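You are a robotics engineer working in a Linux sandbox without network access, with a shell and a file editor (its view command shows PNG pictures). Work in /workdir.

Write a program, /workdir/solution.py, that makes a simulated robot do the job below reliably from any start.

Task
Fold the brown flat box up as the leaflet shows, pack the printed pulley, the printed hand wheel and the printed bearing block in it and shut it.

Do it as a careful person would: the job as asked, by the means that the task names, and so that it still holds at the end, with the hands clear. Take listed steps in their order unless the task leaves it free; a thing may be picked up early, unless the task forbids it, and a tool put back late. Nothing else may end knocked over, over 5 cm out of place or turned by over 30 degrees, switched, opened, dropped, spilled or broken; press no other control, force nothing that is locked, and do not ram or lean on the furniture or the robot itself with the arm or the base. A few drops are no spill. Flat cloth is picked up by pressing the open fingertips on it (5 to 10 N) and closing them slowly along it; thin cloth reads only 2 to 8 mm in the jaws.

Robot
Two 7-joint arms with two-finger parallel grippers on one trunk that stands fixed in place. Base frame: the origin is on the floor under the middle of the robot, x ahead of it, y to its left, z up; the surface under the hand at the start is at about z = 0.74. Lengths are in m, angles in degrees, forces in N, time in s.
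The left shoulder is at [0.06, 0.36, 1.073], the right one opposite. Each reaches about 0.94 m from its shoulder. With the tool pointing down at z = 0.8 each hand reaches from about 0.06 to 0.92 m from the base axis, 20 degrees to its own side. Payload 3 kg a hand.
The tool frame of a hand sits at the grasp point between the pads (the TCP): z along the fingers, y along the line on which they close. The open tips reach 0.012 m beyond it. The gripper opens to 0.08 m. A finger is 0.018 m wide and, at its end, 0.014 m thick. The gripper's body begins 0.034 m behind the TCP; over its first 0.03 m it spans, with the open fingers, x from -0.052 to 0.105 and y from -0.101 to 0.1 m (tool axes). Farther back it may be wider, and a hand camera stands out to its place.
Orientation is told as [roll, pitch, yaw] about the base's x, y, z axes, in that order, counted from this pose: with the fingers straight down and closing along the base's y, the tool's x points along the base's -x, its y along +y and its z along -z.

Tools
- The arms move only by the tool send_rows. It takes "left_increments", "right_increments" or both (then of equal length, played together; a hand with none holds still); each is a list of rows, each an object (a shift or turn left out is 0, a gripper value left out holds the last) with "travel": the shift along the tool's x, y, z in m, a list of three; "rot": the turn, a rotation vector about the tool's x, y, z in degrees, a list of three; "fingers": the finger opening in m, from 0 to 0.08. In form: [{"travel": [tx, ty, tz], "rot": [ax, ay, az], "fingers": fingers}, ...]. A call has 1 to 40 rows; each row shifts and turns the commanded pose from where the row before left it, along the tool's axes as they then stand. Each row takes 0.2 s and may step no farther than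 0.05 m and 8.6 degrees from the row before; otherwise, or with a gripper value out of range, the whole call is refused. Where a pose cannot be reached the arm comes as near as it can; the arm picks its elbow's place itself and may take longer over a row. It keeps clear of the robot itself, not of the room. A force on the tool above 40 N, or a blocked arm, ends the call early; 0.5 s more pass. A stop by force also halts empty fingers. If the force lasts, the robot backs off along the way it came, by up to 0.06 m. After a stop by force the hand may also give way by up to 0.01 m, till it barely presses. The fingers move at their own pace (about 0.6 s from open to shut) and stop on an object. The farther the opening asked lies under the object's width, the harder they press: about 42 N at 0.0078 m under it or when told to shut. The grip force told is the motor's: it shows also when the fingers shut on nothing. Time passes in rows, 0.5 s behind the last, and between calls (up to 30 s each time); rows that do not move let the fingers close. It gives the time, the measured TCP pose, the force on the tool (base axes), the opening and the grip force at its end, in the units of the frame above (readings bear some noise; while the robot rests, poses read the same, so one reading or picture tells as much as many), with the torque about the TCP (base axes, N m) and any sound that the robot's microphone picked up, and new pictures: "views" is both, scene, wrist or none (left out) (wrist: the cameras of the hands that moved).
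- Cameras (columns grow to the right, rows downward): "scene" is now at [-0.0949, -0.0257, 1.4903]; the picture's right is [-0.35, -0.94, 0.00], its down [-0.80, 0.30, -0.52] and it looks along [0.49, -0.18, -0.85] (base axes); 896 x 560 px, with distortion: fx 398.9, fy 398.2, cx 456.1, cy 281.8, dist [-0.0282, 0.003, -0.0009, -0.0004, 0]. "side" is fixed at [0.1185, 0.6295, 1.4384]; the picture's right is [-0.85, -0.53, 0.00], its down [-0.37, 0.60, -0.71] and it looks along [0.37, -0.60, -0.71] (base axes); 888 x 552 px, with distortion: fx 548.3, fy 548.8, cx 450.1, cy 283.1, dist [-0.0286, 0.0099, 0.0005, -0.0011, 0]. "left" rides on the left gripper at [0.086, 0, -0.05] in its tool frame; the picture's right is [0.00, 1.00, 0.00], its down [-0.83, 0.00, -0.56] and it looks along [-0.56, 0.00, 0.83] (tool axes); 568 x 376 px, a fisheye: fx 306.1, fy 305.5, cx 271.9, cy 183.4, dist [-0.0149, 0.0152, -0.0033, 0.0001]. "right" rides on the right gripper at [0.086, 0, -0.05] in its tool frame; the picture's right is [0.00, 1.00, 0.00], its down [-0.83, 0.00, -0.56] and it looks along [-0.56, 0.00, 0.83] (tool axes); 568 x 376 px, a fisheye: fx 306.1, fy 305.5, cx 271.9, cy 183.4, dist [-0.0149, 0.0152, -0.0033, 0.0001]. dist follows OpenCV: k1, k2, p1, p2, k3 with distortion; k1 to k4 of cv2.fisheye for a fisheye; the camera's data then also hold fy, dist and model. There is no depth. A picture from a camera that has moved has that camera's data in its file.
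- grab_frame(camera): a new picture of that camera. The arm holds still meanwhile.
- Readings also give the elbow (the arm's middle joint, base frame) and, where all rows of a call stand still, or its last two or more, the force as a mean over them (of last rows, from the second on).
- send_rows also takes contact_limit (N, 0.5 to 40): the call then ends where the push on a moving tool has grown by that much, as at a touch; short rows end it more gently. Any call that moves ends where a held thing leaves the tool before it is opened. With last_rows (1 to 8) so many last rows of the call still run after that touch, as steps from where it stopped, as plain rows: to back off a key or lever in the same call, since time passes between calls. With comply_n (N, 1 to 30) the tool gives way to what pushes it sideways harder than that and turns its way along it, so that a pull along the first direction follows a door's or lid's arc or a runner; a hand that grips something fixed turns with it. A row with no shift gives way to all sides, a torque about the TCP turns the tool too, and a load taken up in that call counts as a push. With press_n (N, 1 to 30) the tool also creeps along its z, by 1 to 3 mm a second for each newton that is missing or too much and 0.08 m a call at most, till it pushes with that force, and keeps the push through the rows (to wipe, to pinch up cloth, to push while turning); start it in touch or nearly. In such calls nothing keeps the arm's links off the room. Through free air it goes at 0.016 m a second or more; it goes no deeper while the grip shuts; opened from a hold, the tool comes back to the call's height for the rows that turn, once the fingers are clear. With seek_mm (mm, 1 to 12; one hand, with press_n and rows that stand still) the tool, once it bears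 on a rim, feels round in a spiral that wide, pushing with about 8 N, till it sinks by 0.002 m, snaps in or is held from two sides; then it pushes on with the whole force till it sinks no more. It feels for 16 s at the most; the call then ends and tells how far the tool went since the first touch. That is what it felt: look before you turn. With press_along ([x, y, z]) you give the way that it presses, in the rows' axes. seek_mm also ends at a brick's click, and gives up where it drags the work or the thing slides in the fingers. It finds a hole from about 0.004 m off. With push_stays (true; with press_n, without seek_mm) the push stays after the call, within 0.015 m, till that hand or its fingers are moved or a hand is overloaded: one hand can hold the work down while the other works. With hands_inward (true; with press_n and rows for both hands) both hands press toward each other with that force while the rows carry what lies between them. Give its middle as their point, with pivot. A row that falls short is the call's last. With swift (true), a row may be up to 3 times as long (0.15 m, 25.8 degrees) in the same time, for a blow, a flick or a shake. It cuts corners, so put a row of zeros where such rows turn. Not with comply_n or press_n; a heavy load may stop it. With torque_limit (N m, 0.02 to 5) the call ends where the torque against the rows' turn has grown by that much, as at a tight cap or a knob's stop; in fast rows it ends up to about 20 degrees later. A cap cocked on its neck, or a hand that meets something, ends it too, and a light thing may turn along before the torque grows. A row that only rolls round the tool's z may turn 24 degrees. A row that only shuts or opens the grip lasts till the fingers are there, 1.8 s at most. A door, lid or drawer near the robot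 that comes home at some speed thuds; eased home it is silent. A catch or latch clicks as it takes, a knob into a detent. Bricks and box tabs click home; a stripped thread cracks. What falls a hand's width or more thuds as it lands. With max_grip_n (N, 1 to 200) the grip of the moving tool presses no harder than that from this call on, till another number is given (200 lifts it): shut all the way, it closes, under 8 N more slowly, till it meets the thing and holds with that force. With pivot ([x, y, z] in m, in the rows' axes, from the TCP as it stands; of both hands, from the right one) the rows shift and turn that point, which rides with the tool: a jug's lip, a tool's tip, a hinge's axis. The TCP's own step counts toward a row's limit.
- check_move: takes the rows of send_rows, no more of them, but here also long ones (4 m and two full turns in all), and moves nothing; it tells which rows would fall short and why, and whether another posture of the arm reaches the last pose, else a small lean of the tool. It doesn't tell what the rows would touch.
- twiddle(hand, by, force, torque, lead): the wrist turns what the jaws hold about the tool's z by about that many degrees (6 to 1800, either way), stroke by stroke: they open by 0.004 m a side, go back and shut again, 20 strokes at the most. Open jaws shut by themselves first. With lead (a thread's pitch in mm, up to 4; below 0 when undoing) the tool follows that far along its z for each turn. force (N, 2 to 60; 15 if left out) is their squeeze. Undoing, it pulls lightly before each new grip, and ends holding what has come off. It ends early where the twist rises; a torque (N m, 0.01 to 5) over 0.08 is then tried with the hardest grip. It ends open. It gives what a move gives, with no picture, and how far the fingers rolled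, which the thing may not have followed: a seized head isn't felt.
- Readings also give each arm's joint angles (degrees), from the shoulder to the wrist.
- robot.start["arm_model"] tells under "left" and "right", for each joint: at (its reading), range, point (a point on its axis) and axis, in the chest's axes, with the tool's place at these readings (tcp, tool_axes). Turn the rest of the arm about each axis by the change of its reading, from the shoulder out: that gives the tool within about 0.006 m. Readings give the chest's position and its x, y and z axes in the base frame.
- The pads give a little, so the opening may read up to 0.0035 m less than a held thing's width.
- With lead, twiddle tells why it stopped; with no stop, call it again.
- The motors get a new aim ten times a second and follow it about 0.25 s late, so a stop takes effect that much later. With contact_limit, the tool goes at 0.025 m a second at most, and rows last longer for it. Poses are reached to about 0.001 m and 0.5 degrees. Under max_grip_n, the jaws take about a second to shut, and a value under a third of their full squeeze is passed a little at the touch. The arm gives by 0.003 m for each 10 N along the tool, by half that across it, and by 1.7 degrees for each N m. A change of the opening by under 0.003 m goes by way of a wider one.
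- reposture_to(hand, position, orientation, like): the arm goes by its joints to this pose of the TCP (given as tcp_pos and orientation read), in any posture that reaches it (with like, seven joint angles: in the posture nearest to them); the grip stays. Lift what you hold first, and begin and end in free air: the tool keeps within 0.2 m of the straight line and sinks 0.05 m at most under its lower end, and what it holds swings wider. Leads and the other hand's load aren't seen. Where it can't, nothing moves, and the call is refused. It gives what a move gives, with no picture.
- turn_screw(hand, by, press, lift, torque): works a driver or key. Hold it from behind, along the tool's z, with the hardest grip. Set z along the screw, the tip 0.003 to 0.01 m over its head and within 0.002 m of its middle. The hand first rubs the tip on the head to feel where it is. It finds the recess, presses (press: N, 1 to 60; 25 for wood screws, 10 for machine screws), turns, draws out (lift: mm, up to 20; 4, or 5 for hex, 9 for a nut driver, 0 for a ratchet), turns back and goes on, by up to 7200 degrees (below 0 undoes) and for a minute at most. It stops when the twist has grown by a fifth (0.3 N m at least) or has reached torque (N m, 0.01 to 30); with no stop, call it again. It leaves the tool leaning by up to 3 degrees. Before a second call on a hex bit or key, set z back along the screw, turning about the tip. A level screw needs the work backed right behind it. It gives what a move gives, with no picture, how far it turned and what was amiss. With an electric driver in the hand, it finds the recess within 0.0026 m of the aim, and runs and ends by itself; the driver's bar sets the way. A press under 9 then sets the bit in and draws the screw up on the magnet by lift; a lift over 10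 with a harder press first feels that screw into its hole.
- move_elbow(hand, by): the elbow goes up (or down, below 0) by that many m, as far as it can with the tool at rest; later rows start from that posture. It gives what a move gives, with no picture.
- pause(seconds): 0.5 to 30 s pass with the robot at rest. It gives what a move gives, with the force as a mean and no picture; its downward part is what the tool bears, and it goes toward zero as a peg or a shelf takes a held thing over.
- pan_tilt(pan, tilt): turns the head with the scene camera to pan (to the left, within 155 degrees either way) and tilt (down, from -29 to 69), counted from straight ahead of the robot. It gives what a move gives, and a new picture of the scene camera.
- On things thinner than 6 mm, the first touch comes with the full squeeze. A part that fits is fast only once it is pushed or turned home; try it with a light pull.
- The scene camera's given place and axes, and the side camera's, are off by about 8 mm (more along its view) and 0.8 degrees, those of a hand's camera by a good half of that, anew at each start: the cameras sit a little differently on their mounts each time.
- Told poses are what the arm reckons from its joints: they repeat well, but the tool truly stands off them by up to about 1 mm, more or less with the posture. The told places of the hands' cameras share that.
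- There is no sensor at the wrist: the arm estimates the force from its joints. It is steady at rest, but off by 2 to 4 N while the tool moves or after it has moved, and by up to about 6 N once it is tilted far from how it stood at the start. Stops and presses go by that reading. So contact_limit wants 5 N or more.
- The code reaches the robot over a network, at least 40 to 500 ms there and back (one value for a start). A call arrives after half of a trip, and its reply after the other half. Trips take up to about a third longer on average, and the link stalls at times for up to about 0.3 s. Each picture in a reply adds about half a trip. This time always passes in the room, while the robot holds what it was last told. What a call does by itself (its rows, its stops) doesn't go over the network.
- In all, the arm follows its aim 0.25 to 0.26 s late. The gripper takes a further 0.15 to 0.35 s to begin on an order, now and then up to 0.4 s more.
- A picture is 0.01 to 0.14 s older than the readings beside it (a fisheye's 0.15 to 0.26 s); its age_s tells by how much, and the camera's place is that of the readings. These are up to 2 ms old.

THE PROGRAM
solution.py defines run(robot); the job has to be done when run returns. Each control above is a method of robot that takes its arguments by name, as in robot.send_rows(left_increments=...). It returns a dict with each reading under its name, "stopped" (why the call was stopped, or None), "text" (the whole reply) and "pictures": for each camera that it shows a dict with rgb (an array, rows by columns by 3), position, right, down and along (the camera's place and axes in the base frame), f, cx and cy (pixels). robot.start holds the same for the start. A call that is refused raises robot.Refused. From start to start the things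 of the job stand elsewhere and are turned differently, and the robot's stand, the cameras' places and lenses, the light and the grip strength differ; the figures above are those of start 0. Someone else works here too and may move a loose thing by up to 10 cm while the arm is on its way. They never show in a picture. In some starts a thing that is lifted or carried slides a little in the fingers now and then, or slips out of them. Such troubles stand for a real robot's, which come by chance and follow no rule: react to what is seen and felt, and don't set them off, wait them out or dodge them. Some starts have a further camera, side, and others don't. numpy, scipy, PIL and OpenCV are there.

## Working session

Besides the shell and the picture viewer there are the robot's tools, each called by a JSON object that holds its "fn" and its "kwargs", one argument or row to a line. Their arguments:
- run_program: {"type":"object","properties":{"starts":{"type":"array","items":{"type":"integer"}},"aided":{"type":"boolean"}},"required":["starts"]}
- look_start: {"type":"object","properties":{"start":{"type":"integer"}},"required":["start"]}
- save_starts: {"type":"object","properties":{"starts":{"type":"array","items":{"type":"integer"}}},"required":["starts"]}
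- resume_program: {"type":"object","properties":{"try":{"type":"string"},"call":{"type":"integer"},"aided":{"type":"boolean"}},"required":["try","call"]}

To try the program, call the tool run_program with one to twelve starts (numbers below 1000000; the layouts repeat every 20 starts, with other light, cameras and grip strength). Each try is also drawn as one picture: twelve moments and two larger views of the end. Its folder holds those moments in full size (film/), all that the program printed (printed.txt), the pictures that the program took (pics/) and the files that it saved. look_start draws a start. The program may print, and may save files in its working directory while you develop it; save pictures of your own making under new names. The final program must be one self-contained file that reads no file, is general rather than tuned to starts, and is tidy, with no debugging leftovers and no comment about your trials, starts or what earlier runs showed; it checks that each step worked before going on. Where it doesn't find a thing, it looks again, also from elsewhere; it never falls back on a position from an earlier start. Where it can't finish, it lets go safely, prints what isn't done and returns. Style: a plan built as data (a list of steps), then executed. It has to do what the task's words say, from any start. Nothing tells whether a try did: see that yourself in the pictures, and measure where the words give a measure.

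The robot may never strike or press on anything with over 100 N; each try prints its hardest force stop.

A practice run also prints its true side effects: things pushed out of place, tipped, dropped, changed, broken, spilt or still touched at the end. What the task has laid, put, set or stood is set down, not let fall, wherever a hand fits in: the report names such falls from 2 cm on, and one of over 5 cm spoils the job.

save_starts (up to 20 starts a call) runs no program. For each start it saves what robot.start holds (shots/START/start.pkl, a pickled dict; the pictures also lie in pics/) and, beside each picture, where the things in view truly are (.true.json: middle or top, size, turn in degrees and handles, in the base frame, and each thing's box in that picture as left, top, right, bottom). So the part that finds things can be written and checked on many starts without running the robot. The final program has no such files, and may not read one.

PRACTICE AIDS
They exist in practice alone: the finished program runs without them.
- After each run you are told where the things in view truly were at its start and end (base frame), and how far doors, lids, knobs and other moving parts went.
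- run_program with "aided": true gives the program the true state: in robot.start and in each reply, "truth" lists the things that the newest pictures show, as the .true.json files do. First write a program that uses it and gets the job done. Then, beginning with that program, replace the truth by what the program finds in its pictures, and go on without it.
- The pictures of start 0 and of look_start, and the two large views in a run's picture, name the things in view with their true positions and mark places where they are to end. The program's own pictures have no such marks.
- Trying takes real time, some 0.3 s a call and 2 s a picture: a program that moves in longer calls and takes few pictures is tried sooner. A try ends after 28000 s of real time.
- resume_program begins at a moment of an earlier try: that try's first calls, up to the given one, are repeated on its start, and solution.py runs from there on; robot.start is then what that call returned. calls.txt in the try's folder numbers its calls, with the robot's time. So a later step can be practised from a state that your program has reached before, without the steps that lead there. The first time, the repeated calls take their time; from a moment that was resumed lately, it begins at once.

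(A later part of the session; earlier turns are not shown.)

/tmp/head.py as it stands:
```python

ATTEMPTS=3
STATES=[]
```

```bash
cd /workdir; ls; ls dev; wc -l dev/{core,vision,steps,plan}.py; cat dev/build.sh
```

```text
__pycache__
dev
pics
runs
shots
solution.py
start0
both.py
build.sh
cam.py
clr.py
core.py
core_v3.py
core_v4.py
core_v5.py
core_v6.py
core_v7.py
core_v8.py
ctrl.npy
dbg.py
dbg_v3.py
dry.py
e1.py
e2.py
e3.py
e4.py
e5.py
e6.py
e7.py
e8.py
e9.py
fake.py
faults.py
fitk.py
fitprobe.py
fitprobe2.py
fitprobe3.py
keyposes.py
kin.py
layouts.txt
lib0.py
lib1.py
m0.png
m1.png
montage.py
pairs.py
plan.py
plan_B1.py
plan_N.py
plan_v5.py
plan_v6.py
plan_v7.py
plan_v8.py
shots.py
show.sh
solution_058.py
solution_059.py
steps.py
steps_B1.py
steps_N.py
steps_v1.py
steps_v2.py
steps_v3.py
steps_v4.py
steps_v5.py
steps_v6.py
steps_v7.py
steps_v8.py
t_all.py
t_fake.py
t_fake2.py
t_look.py
t_trace.py
vis.py
vision.py
vision_v4.py
vision_v5.py
vision_v6.py
vision_v7.py
vision_v8.py
x1.py
  181 dev/core.py
  340 dev/vision.py
  839 dev/steps.py
   50 dev/plan.py
 1410 total
#!/bin/bash
# build.sh final | build.sh dev [UNTIL [RUN:CALL ...]] : dev = with logging; RUN:CALL = moments that may be resumed (RUN like 049_start22)
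cd /workdir
if [ "$1" = final ]; then cat dev/core.py dev/vision.py dev/steps.py dev/plan.py > solution.py; python3 -m py_compile solution.py; exit; fi
shift
python3 - "$@" > /tmp/head.py <<'P'
import sys,json,glob,os,re
print()
if sys.argv[1:] and sys.argv[1]: print('UNTIL=%s'%sys.argv[1])
if os.environ.get('TRIES'): print('ATTEMPTS=%s'%os.environ['TRIES'])
S=[]
for a in sys.argv[2:]:
    run,call=a.split(':'); call=int(call); d=glob.glob('runs/%s*'%run)[0]
    st=[j for j in map(json.loads,open(d+'/state.jsonl')) if j['call']<=call][-1]
    m=re.search(r'^-- %d \w+ \n(.*?)(?=^-- |\Z)'%call,open(d+'/text.txt').read(),re.S|re.M); c=m and re.search(r'clock: ([\d.]+)',m.group(1))
    k=call
    while not c:
        k-=1; c=re.search(r'^-- %d \w+ \nclock: ([\d.]+)'%k,open(d+'/text.txt').read(),re.M)
    S.append((float(c.group(1)),call,st))
print('STATES=%r'%S)
P
cat dev/core.py dev/vision.py dev/steps.py dev/plan.py /tmp/head.py dev/dbg.py $EXTRA > solution.py; python3 -m py_compile solution.py
```

```bash
cd /workdir; cat dev/core.py dev/plan.py
```

```text
"""Folds a flat mailer box up with two arms, packs three printed parts in it and shuts it."""
import re
from collections import namedtuple

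import cv2
import numpy as np
from scipy.spatial.transform import Rotation

HANDS = ('left', 'right')
TOOL_DOWN = np.diag([-1.0, 1.0, -1.0])
TIP_AHEAD = 0.012           # finger ends beyond the TCP
FINGER_Y = 0.0135           # pad to the outer face of a finger's end
FINGER_X = 0.009            # half a finger's width
TABLE_Z = 0.74
SHOULDER = {'left': np.array([0.06, 0.36]), 'right': np.array([0.06, -0.36])}


class Trouble(Exception):
    """A step did not come out as it should."""


def sind(a):
    return np.sin(np.radians(a))


def cosd(a):
    return np.cos(np.radians(a))


def turn2(a):
    return np.array([[cosd(a), -sind(a)], [sind(a), cosd(a)]])


def wrap(a):
    return (a + 180.0) % 360.0 - 180.0


# ---------------------------------------------------------------- poses
# A pose is [x, y, z, yaw, lean_x, lean_y, jaws]: the middle of the finger ends, the turn about the
# vertical, the way the wrist leans (degrees) and the opening.

def pose(x, y, z, yaw, lean=(0, 0), jaws=0.0):
    return np.array([x, y, z, yaw, lean[0], lean[1], jaws], float)


def axes_of(p):
    lean = Rotation.from_rotvec(np.radians([-p[5], p[4], 0.0]))
    return (lean * Rotation.from_euler('z', p[3], degrees=True)).as_matrix() @ TOOL_DOWN


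def corner_drop(p):
    """How far the lowest corner of the fingers lies under their middle."""
    R = axes_of(p)
    return FINGER_X * abs(R[2, 0]) + (FINGER_Y + p[6] / 2) * abs(R[2, 1])


def raised(p, dz):
    return p + np.array([0, 0, dz, 0, 0, 0, 0])


def changed(p, **parts):
    q = np.array(p, float)
    for name, value in parts.items():
        q[dict(x=0, y=1, z=2, yaw=3, lean=slice(4, 6), jaws=6)[name]] = value
    return q


class Frame:
    """A place and a turn on the table."""

    def __init__(self, x, y, yaw):
        self.xy, self.yaw = np.array([x, y], float), float(yaw)

    def point(self, xy):
        return self.xy + np.asarray(xy, float) @ turn2(self.yaw).T

    def local(self, xy):
        return (np.asarray(xy, float) - self.xy) @ turn2(self.yaw)

    def out(self, p):
        return np.r_[self.point(p[:2]), p[2] + TABLE_Z, p[3] + self.yaw, turn2(self.yaw) @ p[4:6], p[6]]

    def into(self, p):
        return np.r_[self.local(p[:2]), p[2] - TABLE_Z, p[3] - self.yaw, p[4:6] @ turn2(self.yaw), p[6]]


class Arms:
    """Moves both hands along lists of poses and keeps track of what they were told."""

    def __init__(self, robot):
        self.robot, self.last, self.clicks, self.undone = robot, robot.start, 0, {}
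        self.aim = {hand: pose(0, 0, 0, 0, jaws=self.last[hand + '_gripper_width']) for hand in HANDS}
        for hand in HANDS:
            self.aim[hand][3] = {'left': -75, 'right': 90}[hand]
            self.settle(hand)

    def take(self, reply):
        self.last = reply
        self.clicks += str(reply.get('heard')).count('click')

    def measured(self, hand):
        Q = Rotation.from_euler('xyz', self.last[hand + '_orientation'], degrees=True).as_matrix()
        up = Q[:, 2]
        slant = np.hypot(up[0], up[1])
        lean = up[:2] / max(slant, 1e-9) * np.degrees(np.arctan2(slant, up[2]))
        Z = Rotation.from_rotvec(np.radians([lean[1], -lean[0], 0.0])).as_matrix() @ Q
        yaw = self.aim[hand][3] + wrap(np.degrees(np.arctan2(Z[1, 0], Z[0, 0])) - self.aim[hand][3])
        return np.r_[np.array(self.last[hand + '_tcp_pos']) - TIP_AHEAD * up, yaw, lean, self.width(hand)]

    def width(self, hand):
        return self.last[hand + '_gripper_width']

    def force(self, hand):
        return np.array(self.last[hand + '_ft_force'])

    def give(self, hand, force):
        """How far the arm yields to a force on the tool."""
        radial = self.aim[hand][:2] - SHOULDER[hand]
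        radial /= np.linalg.norm(radial)
        along, up = force[:2] @ radial, force[2]
        return 1e-3 * np.r_[0.33 * force[:2] + radial * (0.13 * along + 0.17 * up), 0.39 * up + 0.17 * along]

    def settle(self, hand):
        """Takes the measured pose as the commanded one."""
        self.aim[hand] = changed(self.measured(hand), jaws=self.aim[hand][6])

    def rows(self, hand, goal, step, turn):
        """The rows that take a hand's aim to a pose."""
        now, count = self.aim[hand], 1
        while True:
            way = np.linspace(now, goal, count + 1)
            axes = [axes_of(p) for p in way]
            tcps = [p[:3] - TIP_AHEAD * R[:, 2] for p, R in zip(way, axes)]
            shifts = [R.T @ (b - a) for R, a, b in zip(axes, tcps, tcps[1:])]
            turns = [Rotation.from_matrix(A.T @ B).as_rotvec(degrees=True) for A, B in zip(axes, axes[1:])]
            over = max(np.linalg.norm(shifts, axis=1).max() / step, np.linalg.norm(turns, axis=1).max() / turn,
                       abs(goal[3] - now[3]) / count / turn)
            if over <= 1.001:
                break
            count = max(count + 1, int(count * over))
        self.aim[hand] = np.array(goal, float)
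        return [{'travel': shift.tolist(), 'rot': rot.tolist(), 'fingers': float(np.clip(goal[6], 0, 0.08))}
                for shift, rot in zip(shifts, turns)]

    def move(self, ways, step=0.04, turn=8.0, **options):
        """Plays {hand: [poses]}; tells why it stopped, or None. After a stop, `undone` holds what each hand had before it."""
        legs = {hand: [self.rows(hand, goal, step, turn) for goal in poses] for hand, poses in ways.items()}
        rows = {hand: sum(leg, []) for hand, leg in legs.items()}
        count = max(map(len, rows.values()))
        for first in range(0, count, 40):
            part = {hand + '_increments': (r + [{}] * (count - len(r)))[first:first + 40] for hand, r in rows.items()}
            self.take(self.robot.send_rows(**part, **options))
            stopped = self.last['stopped']
            if stopped:
                played = first + int((re.findall(r'row (\d+)', stopped) + [40])[0]) - 1
                self.undone = {hand: [self.aim[hand]] for hand in HANDS}
                for hand, leg in legs.items():
                    done = np.searchsorted(np.cumsum([len(r) for r in leg[:-1]]), played)
                    self.undone[hand] = list(ways[hand][done:])
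                for hand in ways if self.touched() else HANDS:
                    self.settle(hand)
                return stopped

    def touched(self):
        """Whether the last move ended at a touch that was asked for."""
        return 'as was asked' in (self.last['stopped'] or '')

    def reposture(self, hand, goal, like):
        """Goes to a pose by the joints, in the posture nearest to the given one."""
        R = axes_of(goal)
        angles = Rotation.from_matrix(R @ TOOL_DOWN).as_euler('xyz', degrees=True)
        self.last = self.robot.reposture_to(hand=hand, position=(goal[:3] - TIP_AHEAD * R[:, 2]).tolist(),
                                            orientation=angles.tolist(), like=list(like))
        self.aim[hand] = changed(goal, jaws=self.aim[hand][6])
        self.settle(hand)

    def joints(self, hand):
        return np.array(self.last[hand + '_joint angles'])

    def pause(self, seconds):
        self.take(self.robot.pause(seconds=seconds))


# ---------------------------------------------------------------- the plan

# A step's action and its check are each a method of the job, followed by its arguments.
Step = namedtuple('Step', 'name action check')
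PLAN = [
    Step('find the flat box', (Job.survey,), (Job.found,)),
    Step('fold the near side up', (Job.fold_side, 'near'), (Job.stands, 'near side', 86, 76)),
    Step('make room for the far side', (Job.slide, 'side'), (Job.in_place, 'side')),
    Step('fold the far side up', (Job.fold_side, 'far'), (Job.stands, 'far side', 86, 76)),
    Step('make room for the ears', (Job.slide, 'ears'), (Job.in_place, 'ears')),
    *[Step(f'fold the {where} {end} ear in', (Job.fold_ear, where, end), (Job.stands, f'{where} {end} ear', 88, 65))
      for end in ALONG for where in ACROSS],
    Step('raise the front wall', (Job.raise_front,), (Job.front_raised,)),
    Step('roll the front wall over and lock it', (Job.roll_front,), (Job.front_locked,)),
    Step('raise the back wall', (Job.raise_back,), (Job.leans, 20, 60)),
    *[Step(f'pack the {name}', (Job.pack, name), (Job.packed, name)) for name in PARTS],
    Step('make room for the wings', (Job.slide, 'wings'), (Job.in_place, 'wings')),
    Step('lay the lid back', (Job.lay_lid,), (Job.leans, -6, 6)),
    Step('fold the far wing in', (Job.fold_far_wing,), (Job.stands, 'far wing', 92, 83)),
    Step('fold the near wing in', (Job.fold_near_wing,), (Job.stands, 'near wing', 92, 83)),
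    Step('make room for the lid', (Job.slide, 'lid'), (Job.in_place, 'lid')),
    Step('fold the flap in', (Job.fold_flap,), (Job.stands, 'flap', 64, 52)),
    Step('shut the lid', (Job.shut,), (Job.is_shut,)),
]
ATTEMPTS = 5


def attempt(job, step, *tasks):
    """Runs tasks up to the first trouble, after which the hands let go; gives the last one's answer."""
    try:
        return [method(job, *arguments) for method, *arguments in tasks][-1]
    except (Trouble, job.robot.Refused) as trouble:
        print(f'{step.name}: {trouble}')
        job.let_go()


def run(robot):
    job = Job(robot)
    for number, step in enumerate(PLAN):
        for _ in range(ATTEMPTS):
            attempt(job, step, (Job.keep_in_place,), step.action)
            if attempt(job, step, step.check):
                break
        else:
            job.let_go()
            print('Not done:', '; '.join(left.name for left in PLAN[number:]))
            return
    print('The box is folded, packed and shut.')
```

```bash
cd /workdir; cat dev/vision.py
```

```text
# ---------------------------------------------------------------- the box
# Its own frame: the origin is the middle of its floor, y points to the lid's end, x away from the robot.

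CARD = 0.003
WALL = 0.0525                               # height of the creases on top of the walls
SIDE_X, SIDE_Y, SIDE_L = 0.0866, 0.0883, 0.0514
END_Y, LID_Y, ROLL_Y = 0.0916, 0.1426, 0.1495
FRONT_L = 0.107                             # front wall, wall top and inner wall in a row
WING_X, WING_L = 0.082, 0.043
FLAP_Y, FLAP_L = 0.3157, 0.0423
ACROSS, ALONG = {'near': -1, 'far': 1}, {'front': -1, 'back': 1}


def strip(half, y0, y1, half1=None):
    return [(-half, y0), (half, y0), (half1 or half, y1), (-(half1 or half), y1)]


def panel_table():
    """Name -> (parent, a point of the crease, outward direction, outline), all in the flat blank."""
    inner = [(0.0838, -ROLL_Y), (0.0812, -0.1988), (0.064, -0.1988), (0.063, -0.202), (0.031, -0.202), (0.030, -0.1988)]
    panels = {'floor': (None, None, None, strip(SIDE_X, -END_Y, END_Y)),
              'front': ('floor', (0, -END_Y), (0, -1), strip(0.0877, -END_Y, -LID_Y)),
              'top': ('front', (0, -LID_Y), (0, -1), strip(0.084, -LID_Y, -ROLL_Y)),
              'inner': ('top', (0, -ROLL_Y), (0, -1), inner + [(-x, y) for x, y in inner[::-1]]),
              'back': ('floor', (0, END_Y), (0, 1), strip(0.0877, END_Y, LID_Y)),
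              'lid': ('back', (0, LID_Y), (0, 1), strip(0.083, LID_Y, FLAP_Y)),
              'flap': ('lid', (0, FLAP_Y), (0, 1), strip(0.0776, FLAP_Y, 0.3587, 0.0656))}
    side = [(SIDE_X, -SIDE_Y), (SIDE_X + SIDE_L, -SIDE_Y), (SIDE_X + SIDE_L, SIDE_Y), (SIDE_X, SIDE_Y)]
    wing = [(WING_X, 0.148), (0.0915, 0.152), (0.101, 0.1587), (0.110, 0.169), (0.1178, 0.1817), (WING_X + WING_L, 0.199),
            (WING_X + WING_L, 0.293), (WING_X, 0.309)]
    for where, sx in ACROSS.items():
        panels[where + ' side'] = ('floor', (sx * SIDE_X, 0), (sx, 0), [(sx * x, y) for x, y in side])
        panels[where + ' wing'] = ('lid', (sx * WING_X, 0), (sx, 0), [(sx * x, y) for x, y in wing])
        for end, sy in ALONG.items():
            tip = 0.1476 - 0.0009 * sy
            ear = [(0.0895, SIDE_Y), (0.136, SIDE_Y), (0.136, 0.128), (0.126, tip), (0.0895, tip)]
            panels[f'{where} {end} ear'] = (where + ' side', (0, sy * SIDE_Y), (0, sy), [(sx * x, sy * y) for x, y in ear])
    return panels


PANELS = panel_table()


def along_outline(outline, gap=0.004):
    """Points on the two faces of a panel along its outline."""
    corners = np.array(outline + outline[:1], float)
    flat = np.vstack([np.linspace(a, b, max(1, round(np.linalg.norm(b - a) / gap)), endpoint=False)
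                      for a, b in zip(corners, corners[1:])])
    return np.stack([np.c_[flat, np.full(len(flat), z)] for z in (0, CARD)])


RIMS = {name: along_outline(panel[3]) for name, panel in PANELS.items()}


def folded(box, angles):
    """The outlines of all panels in the base frame: name -> [face, point, xyz]."""
    places, rims = {None: (Rotation.from_euler('z', box.yaw, degrees=True).as_matrix(), np.r_[box.xy, TABLE_Z])}, {}
    for name, (parent, crease, outward, _) in PANELS.items():
        R, t = places[parent]
        if angles.get(name):
            Q = Rotation.from_rotvec(np.array([outward[1], -outward[0], 0]) * angles[name], degrees=True).as_matrix()
            pivot = np.r_[crease, CARD / 2]
            R, t = R @ Q, t + R @ (pivot - Q @ pivot)
        places[name] = R, t
        rims[name] = RIMS[name] @ R.T + t
    return rims


# ---------------------------------------------------------------- pictures

MOUNT_SPREAD = {'scene': np.r_[0.008, 0.008, 0.014, np.radians([0.8] * 3)],
                'right': np.r_[[0.005] * 3, np.radians([0.5] * 3)]}


class Picture:
    """A picture with its camera. Colours are told against the table's, which takes the light's cast out."""

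    def __init__(self, camera, data, mounts, around):
        self.camera, self.data, self.mounts = camera, data, mounts
        self.shape = data['rgb'].shape[:2]
        light = np.log(cv2.GaussianBlur(data['rgb'].astype(np.float32), (0, 0), 0.6) + 4)
        self.colour = np.dstack([light[..., 0] - light[..., 2], light[..., 1] - light[..., 2], light[..., 1]])
        near = self.flatten(self.colour, Grid(np.add(around, -0.3), np.add(around, 0.3), 0.006)).reshape(-1, 3)
        near = near[np.isfinite(near[:, 0])]
        if len(near) < 200:
            raise Trouble('the table is out of view')
        table = near[near[:, 0] < np.percentile(near[:, 0], 25)]
        for _ in range(3):
            table = near[(np.abs(near - np.median(table, axis=0)) < [0.07, 0.05, 0.4]).all(axis=1)]
        self.colour -= np.median(table, axis=0)

    def project(self, points, mount=None):
        data, mount = self.data, self.mounts[self.camera] if mount is None else mount
        seen = (points - data['position']) @ np.array([data['right'], data['down'], data['along']]).T
        x, y, z = np.moveaxis((seen - mount[:3]) @ Rotation.from_rotvec(mount[3:]).as_matrix(), -1, 0)
        k = data['dist']
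        if data['model'] == 'fisheye':
            r = np.hypot(x, y) + 1e-9
            t = np.minimum(np.arctan2(r, z), 1.5)
            scale = t * np.polyval([k[3], k[2], k[1], k[0], 1], t * t) / r
            u, v = x * scale, y * scale
        else:
            a, b = x / np.maximum(z, 0.05), y / np.maximum(z, 0.05)
            r2 = np.minimum(a * a + b * b, 4)
            scale = np.polyval([k[4], k[1], k[0], 1], r2)
            u = a * scale + 2 * k[2] * a * b + k[3] * (r2 + 2 * a * a)
            v = b * scale + k[2] * (r2 + 2 * b * b) + 2 * k[3] * a * b
        return np.stack([data['f'] * u + data['cx'], data['fy'] * v + data['cy']], axis=-1)

    @staticmethod
    def sample(layer, pixels, outside=np.nan):
        pixels = pixels.astype(np.float32)
        return cv2.remap(layer, pixels[..., 0], pixels[..., 1], cv2.INTER_LINEAR, borderValue=(outside,) * 3)

    def flatten(self, layer, grid, z=0.0):
        """A layer of the picture as seen from straight above, on a level at this height."""
        return self.sample(layer, self.project(np.dstack([grid.xy, np.full(grid.xy.shape[:2], TABLE_Z + z)])))

    def cardness(self):
        """From -1 on the table to 1 on card; 0 on what is too gaudy or too white for either."""
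        warm, green, bright = np.moveaxis(self.colour, -1, 0)
        plain = (np.abs(green - 0.6 * warm) < 0.2) & (warm < 1.3) & ((warm > 0.35) | (bright < 0.4))
        return np.clip((warm - 0.36) / 0.1, -1, 1) * plain

    def card(self):
        warm, green = self.colour[..., 0], self.colour[..., 1]
        return ((np.abs(warm - 0.62) < 0.2) & (np.abs(green - 0.6 * warm) < 0.1)).astype(np.uint8)

    def bare(self):
        warm, green, bright = np.moveaxis(cv2.GaussianBlur(self.colour, (0, 0), 1), -1, 0)
        return ((np.abs(warm) < 0.075) & (np.abs(green) < 0.06) & (np.abs(bright + 0.25) < 0.7)).astype(np.float32)

    def shade(self, part):
        """The pixels that have a part's colour."""
        warm, green = self.colour[..., 0], self.colour[..., 1]
        return {'teal': (warm < -0.2) & (green > -0.05), 'red': (warm - 1.65 * green > 0.42) & (green < 0.3),
                'yellow': (green > 0.62) & (warm > 0.8)}[part.colour].astype(np.float32)

    def cover(self, rims):
        """Where the panels hide the table."""
        mask = np.zeros(self.shape, np.uint8)
        for rim in rims.values():
            faces = np.round(self.project(rim) * 16).astype(np.int32)
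            for outline in (faces[0], faces[1], faces.mean(axis=0).astype(np.int32)):
                cv2.fillPoly(mask, [outline], 1, shift=4)
        return mask.astype(np.float32)

    def edges(self, rims, search):
        """Measures the edge of the card wherever the model has one against the table.

        Gives the model's points (as indices), the outward directions, the measured places along these, and how
        many points were tried."""
        points = np.concatenate(list(rims.values()), axis=1)
        ahead = np.concatenate([np.roll(rim, -1, axis=1) for rim in rims.values()], axis=1)
        faces = self.project(points)
        tangent = self.project(ahead[0]) - faces[0]
        length = np.linalg.norm(tangent, axis=1)
        index = np.tile(np.flatnonzero(length > 0.6), 2)
        tangent = tangent[index] / length[index, None]
        normal = tangent[:, ::-1] * [1, -1] * np.repeat([1, -1], len(index) // 2)[:, None]
        face = (((faces[1] - faces[0])[index] * normal).sum(axis=1) > 0).astype(int)
        pixel = faces[face, index]
        beyond = pixel[:, None] + normal[:, None] * np.array([1.8, 3.5, 6])[:, None]
        free = (self.sample(self.cover(rims), beyond, 1) < 0.25).all(axis=1)
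        index, face, pixel, normal, tangent = (a[free] for a in (index, face, pixel, normal, tangent))
        if not len(index):
            return (face, index), normal, np.zeros(0), 0
        distance = np.linalg.norm(points[0].mean(axis=0) - self.data['position'])
        reach = max(2, round(search * self.data['f'] / distance))
        steps = np.arange(-2 * reach - 7, 2 * reach + 8) / 2
        line = pixel[:, None] + normal[:, None] * steps[:, None]
        warm = np.mean([self.sample(self.colour[..., 0], line + tangent[:, None] * s) for s in (-1, 0, 1)], axis=0)
        windows = np.lib.stride_tricks.sliding_window_view(np.clip(np.nan_to_num(warm, nan=0.3), -0.1, 0.65), 15, axis=1)
        inside, outside = windows[..., :4].mean(axis=2), windows[..., -4:].mean(axis=2)
        best = (windows[..., :7].mean(axis=2) - windows[..., -7:].mean(axis=2)).argmax(axis=1)
        rows = np.arange(len(best))
        inside, outside, window = inside[rows, best], outside[rows, best], windows[rows, best]
        share = (window[:, 3:-3] - outside[:, None]) / np.maximum(inside - outside, 0.1)[:, None]
        offset = steps[best + 7] + (share.sum(axis=1) - 4.5) / 2
        good = (inside > 0.42) & (outside < 0.32) & (inside - outside > 0.22) & (np.abs(offset) < reach + 1)
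        return (face[good], index[good]), normal[good], ((pixel * normal).sum(axis=1) + offset)[good], len(good)


class Grid:
    """Squares on the table: rows run along x, columns along y."""

    def __init__(self, low, high, size):
        self.size = size
        self.x, self.y = (np.arange(a, b, size) for a, b in zip(low, high))
        self.xy = np.stack(np.meshgrid(self.x, self.y, indexing='ij'), axis=-1)

    def read(self, layer, xy):
        """A layer's values at these places."""
        index = np.round((np.asarray(xy) - self.xy[0, 0]) / self.size).astype(int)
        return layer[tuple(np.moveaxis(np.clip(index, 0, np.array(layer.shape) - 1), -1, 0))]


def search_box(picture, near, reach, turn, angles, shapes):
    """The place and the shape with which the box covers the most card and the least table, within a reach and a turn of `near`."""
    size, half, best = 0.006, 70, (-np.inf, None, None)
    span = (half + round(reach / size)) * size
    grid = Grid(near.xy - span, near.xy + span + size / 2, size)
    card = np.nan_to_num(picture.flatten(picture.cardness(), grid))
    eye = np.array(picture.data['position']) - (0, 0, TABLE_Z)
    for rank, shape in enumerate(shapes):
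        for yaw in near.yaw + np.arange(-turn, turn + 1, 5):
            mask = np.zeros((2 * half + 1,) * 2, np.uint8)
            for rim in folded(Frame(*near.xy, yaw), {**angles, **shape}).values():
                shadow = eye[:2] + (rim[0, :, :2] - eye[:2]) * eye[2] / (eye[2] + TABLE_Z - rim[0, :, 2:])
                cv2.fillPoly(mask, [np.round((shadow - near.xy)[:, ::-1] / size + half).astype(np.int32)], 1)
            weights = 2.0 * mask - cv2.dilate(mask, np.ones((7, 7), np.uint8))
            _, score, _, (column, row) = cv2.minMaxLoc(cv2.matchTemplate(card, weights.astype(np.float32), cv2.TM_CCORR))
            if score - 0.3 * rank > best[0]:
                best = score - 0.3 * rank, Frame(*grid.xy[row + half, column + half], yaw), shape
    return best[1:]


def best_shape(pictures, box, angles, shapes):
    """Of these sets of angles, the one with which the box covers the most card and the least table; in doubt the first."""
    cards = [picture.cardness() for picture in pictures]

    def score(rank):
        rims = folded(box, {**angles, **shapes[rank]})
        return sum((picture.cover(rims) * card).sum() for picture, card in zip(pictures, cards)) - 8 * rank

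    return shapes[max(range(len(shapes)), key=score)]


def fit_box(pictures, box, angles, loose, calibrate=False, searches=(0.02, 0.012, 0.006, 0.003, 0.003)):
    """Fits the box's place and the angles in `loose` (name -> spread) to the edges of the card.

    With `calibrate` it also corrects the cameras' mounts. Gives the place, the angles and the share of the
    outline that was found where the fit has it."""
    cameras = sorted({picture.camera for picture in pictures}) if calibrate else []
    mounts = pictures[0].mounts
    values = np.concatenate([box.xy, [box.yaw], [angles.get(name, 0) for name in loose]] + [mounts[c] for c in cameras])
    prior = np.r_[values[:3 + len(loose)], np.zeros(6 * len(cameras))]
    spread = np.concatenate([[0.05, 0.05, 10], list(loose.values())] + [MOUNT_SPREAD[c] for c in cameras])

    def unpack(v):
        return Frame(*v[:3]), {**angles, **dict(zip(loose, v[3:]))}, {**mounts, **dict(zip(cameras, v[3 + len(loose):].reshape(-1, 6)))}

    def misfit(v):
        place, bent, mount = unpack(v)
        points = np.concatenate(list(folded(place, bent).values()), axis=1)
        return np.concatenate([(picture.project(points[index], mount[picture.camera]) * normal).sum(axis=1) - edge
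                               for picture, (index, normal, edge, _) in zip(pictures, found)])

    for search in searches:
        found = [picture.edges(folded(*unpack(values)[:2]), search) for picture in pictures]
        errors = misfit(values)
        slopes = np.stack([(misfit(values + 0.01 * step) - errors) / 0.01 for step in np.diag(spread)], axis=1)
        change = np.zeros(len(values))
        for scale in (4, 2, 1):
            weights = 0.3 / (1 + ((errors + slopes @ change) / (scale * (0.3 + 100 * search))) ** 2)
            change = -np.linalg.solve(slopes.T * weights @ slopes + np.eye(len(values)),
                                      slopes.T * weights @ errors + (values - prior) / spread)
        values = values + change * spread
        mounts.update(unpack(values)[2])
    share = (np.abs(misfit(values)) < 1.2).sum() / max(1, sum(f[3] for f in found))
    return *unpack(values)[:2], share


def recognise(pictures, box, angles, shapes):
    """Chooses among the shapes and fits the box, from a place that is nearly right; gives what `fit_box` gives."""
    for searches in ((0.012, 0.006), (0.012, 0.006, 0.003, 0.003)):
        shape = best_shape(pictures, box, angles, shapes)
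        loose = {**{name: 3 for name, angle in angles.items() if angle}, **dict.fromkeys(shape, 12)}
        box, bent, share = fit_box(pictures, box, {**angles, **shape}, loose, searches=searches)
    return box, bent, share


# ---------------------------------------------------------------- the table and the parts

Part = namedtuple('Part', 'colour length width place')
PARTS = {'pulley': Part('teal', 0.048, 0.048, (-0.04, 0.026)),
         'hand wheel': Part('red', 0.05, 0.05, (0.04, 0.026)),
         'bearing block': Part('yellow', 0.064, 0.036, (0.0, -0.028))}
PART_H = 0.02
CIRCLE = np.array([(cosd(a), sind(a)) for a in range(0, 360, 30)])
ROOM = Grid((-0.05, -0.7), (1.15, 0.9), 0.004)


def patches(mask):
    """The convex outlines of the patches in a mask."""
    mask = cv2.morphologyEx((mask > 0.5).astype(np.uint8), cv2.MORPH_CLOSE, np.ones((3, 3), np.uint8))
    return [cv2.convexHull(c) for c in cv2.findContours(mask, cv2.RETR_EXTERNAL, cv2.CHAIN_APPROX_SIMPLE)[0]]


def find_part(picture, part, grid, where=None):
    """A part's place, with x along its length: its outline is what its colour covers both at its foot and at its top."""
    shade, levels = picture.shade(part), []
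    for z in (0.002, PART_H):
        level = np.zeros(grid.xy.shape[:2], np.uint8)
        for outline in patches(picture.flatten(shade, grid, z)):
            cv2.fillConvexPoly(level, outline, 1)
        levels.append(level)
    best, found = 0.8, None
    for outline in patches(levels[0] & levels[1]):
        corners = cv2.boxPoints(cv2.minAreaRect(outline))[:, ::-1] * grid.size + grid.xy[0, 0]
        short, long = sorted((corners[1] - corners[0], corners[2] - corners[1]), key=np.linalg.norm)
        sizes = np.linalg.norm([long, short], axis=1) + grid.size
        misfit, middle = np.abs(np.log(sizes / (part.length, part.width))).max(), corners.mean(axis=0)
        if misfit < best and (where is None or ROOM.read(where, middle)):
            best, found = misfit, Frame(*middle, np.degrees(np.arctan2(long[1], long[0])))
    return found


class Table:
    """What the scene camera shows: the parts, and the table top as far as nothing but they and the box lie on it."""

    def __init__(self, scene, box, angles):
        hidden = cv2.dilate(scene.cover(folded(box, angles)), np.ones((9, 9), np.uint8))
        top = (scene.flatten(np.maximum(scene.bare(), hidden), ROOM) > 0.5).astype(np.uint8)
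        labels = cv2.connectedComponents(cv2.morphologyEx(top, cv2.MORPH_OPEN, np.ones((3, 3), np.uint8)))[1]
        top = (labels == ROOM.read(labels, box.xy)).astype(np.uint8)
        near = cv2.dilate(top, np.ones((19, 19), np.uint8))
        places = {name: find_part(scene, part, ROOM, near) for name, part in PARTS.items()}
        self.parts = {name: place for name, place in places.items() if place}
        for name in self.parts:
            blot = cv2.dilate(scene.shade(PARTS[name]), np.ones((11, 11), np.uint8))
            top |= (scene.flatten(blot, ROOM) > 0.5) & (np.linalg.norm(ROOM.xy - self.parts[name].xy, axis=2) < 0.07)
        self.top = cv2.morphologyEx(top, cv2.MORPH_CLOSE, np.ones((5, 5), np.uint8))

    def gap(self, points, name):
        """How near these points come to a part; below 0 they reach into it."""
        part, local = PARTS[name], self.parts[name].local(points)
        if part.length == part.width:
            return np.linalg.norm(local, axis=-1).min() - part.width / 2
        return (np.abs(local) - (part.length / 2, part.width / 2)).max(axis=-1).min()

    def room(self, points, but):
        """How near these points come to any part but one."""
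        return min([self.gap(points, name) for name in self.parts if name != but] + [1.0])


def outline_of(part):
    return (CIRCLE if part.length == part.width else np.clip(2 * CIRCLE, -1, 1)) * (part.length / 2, part.width / 2)
```

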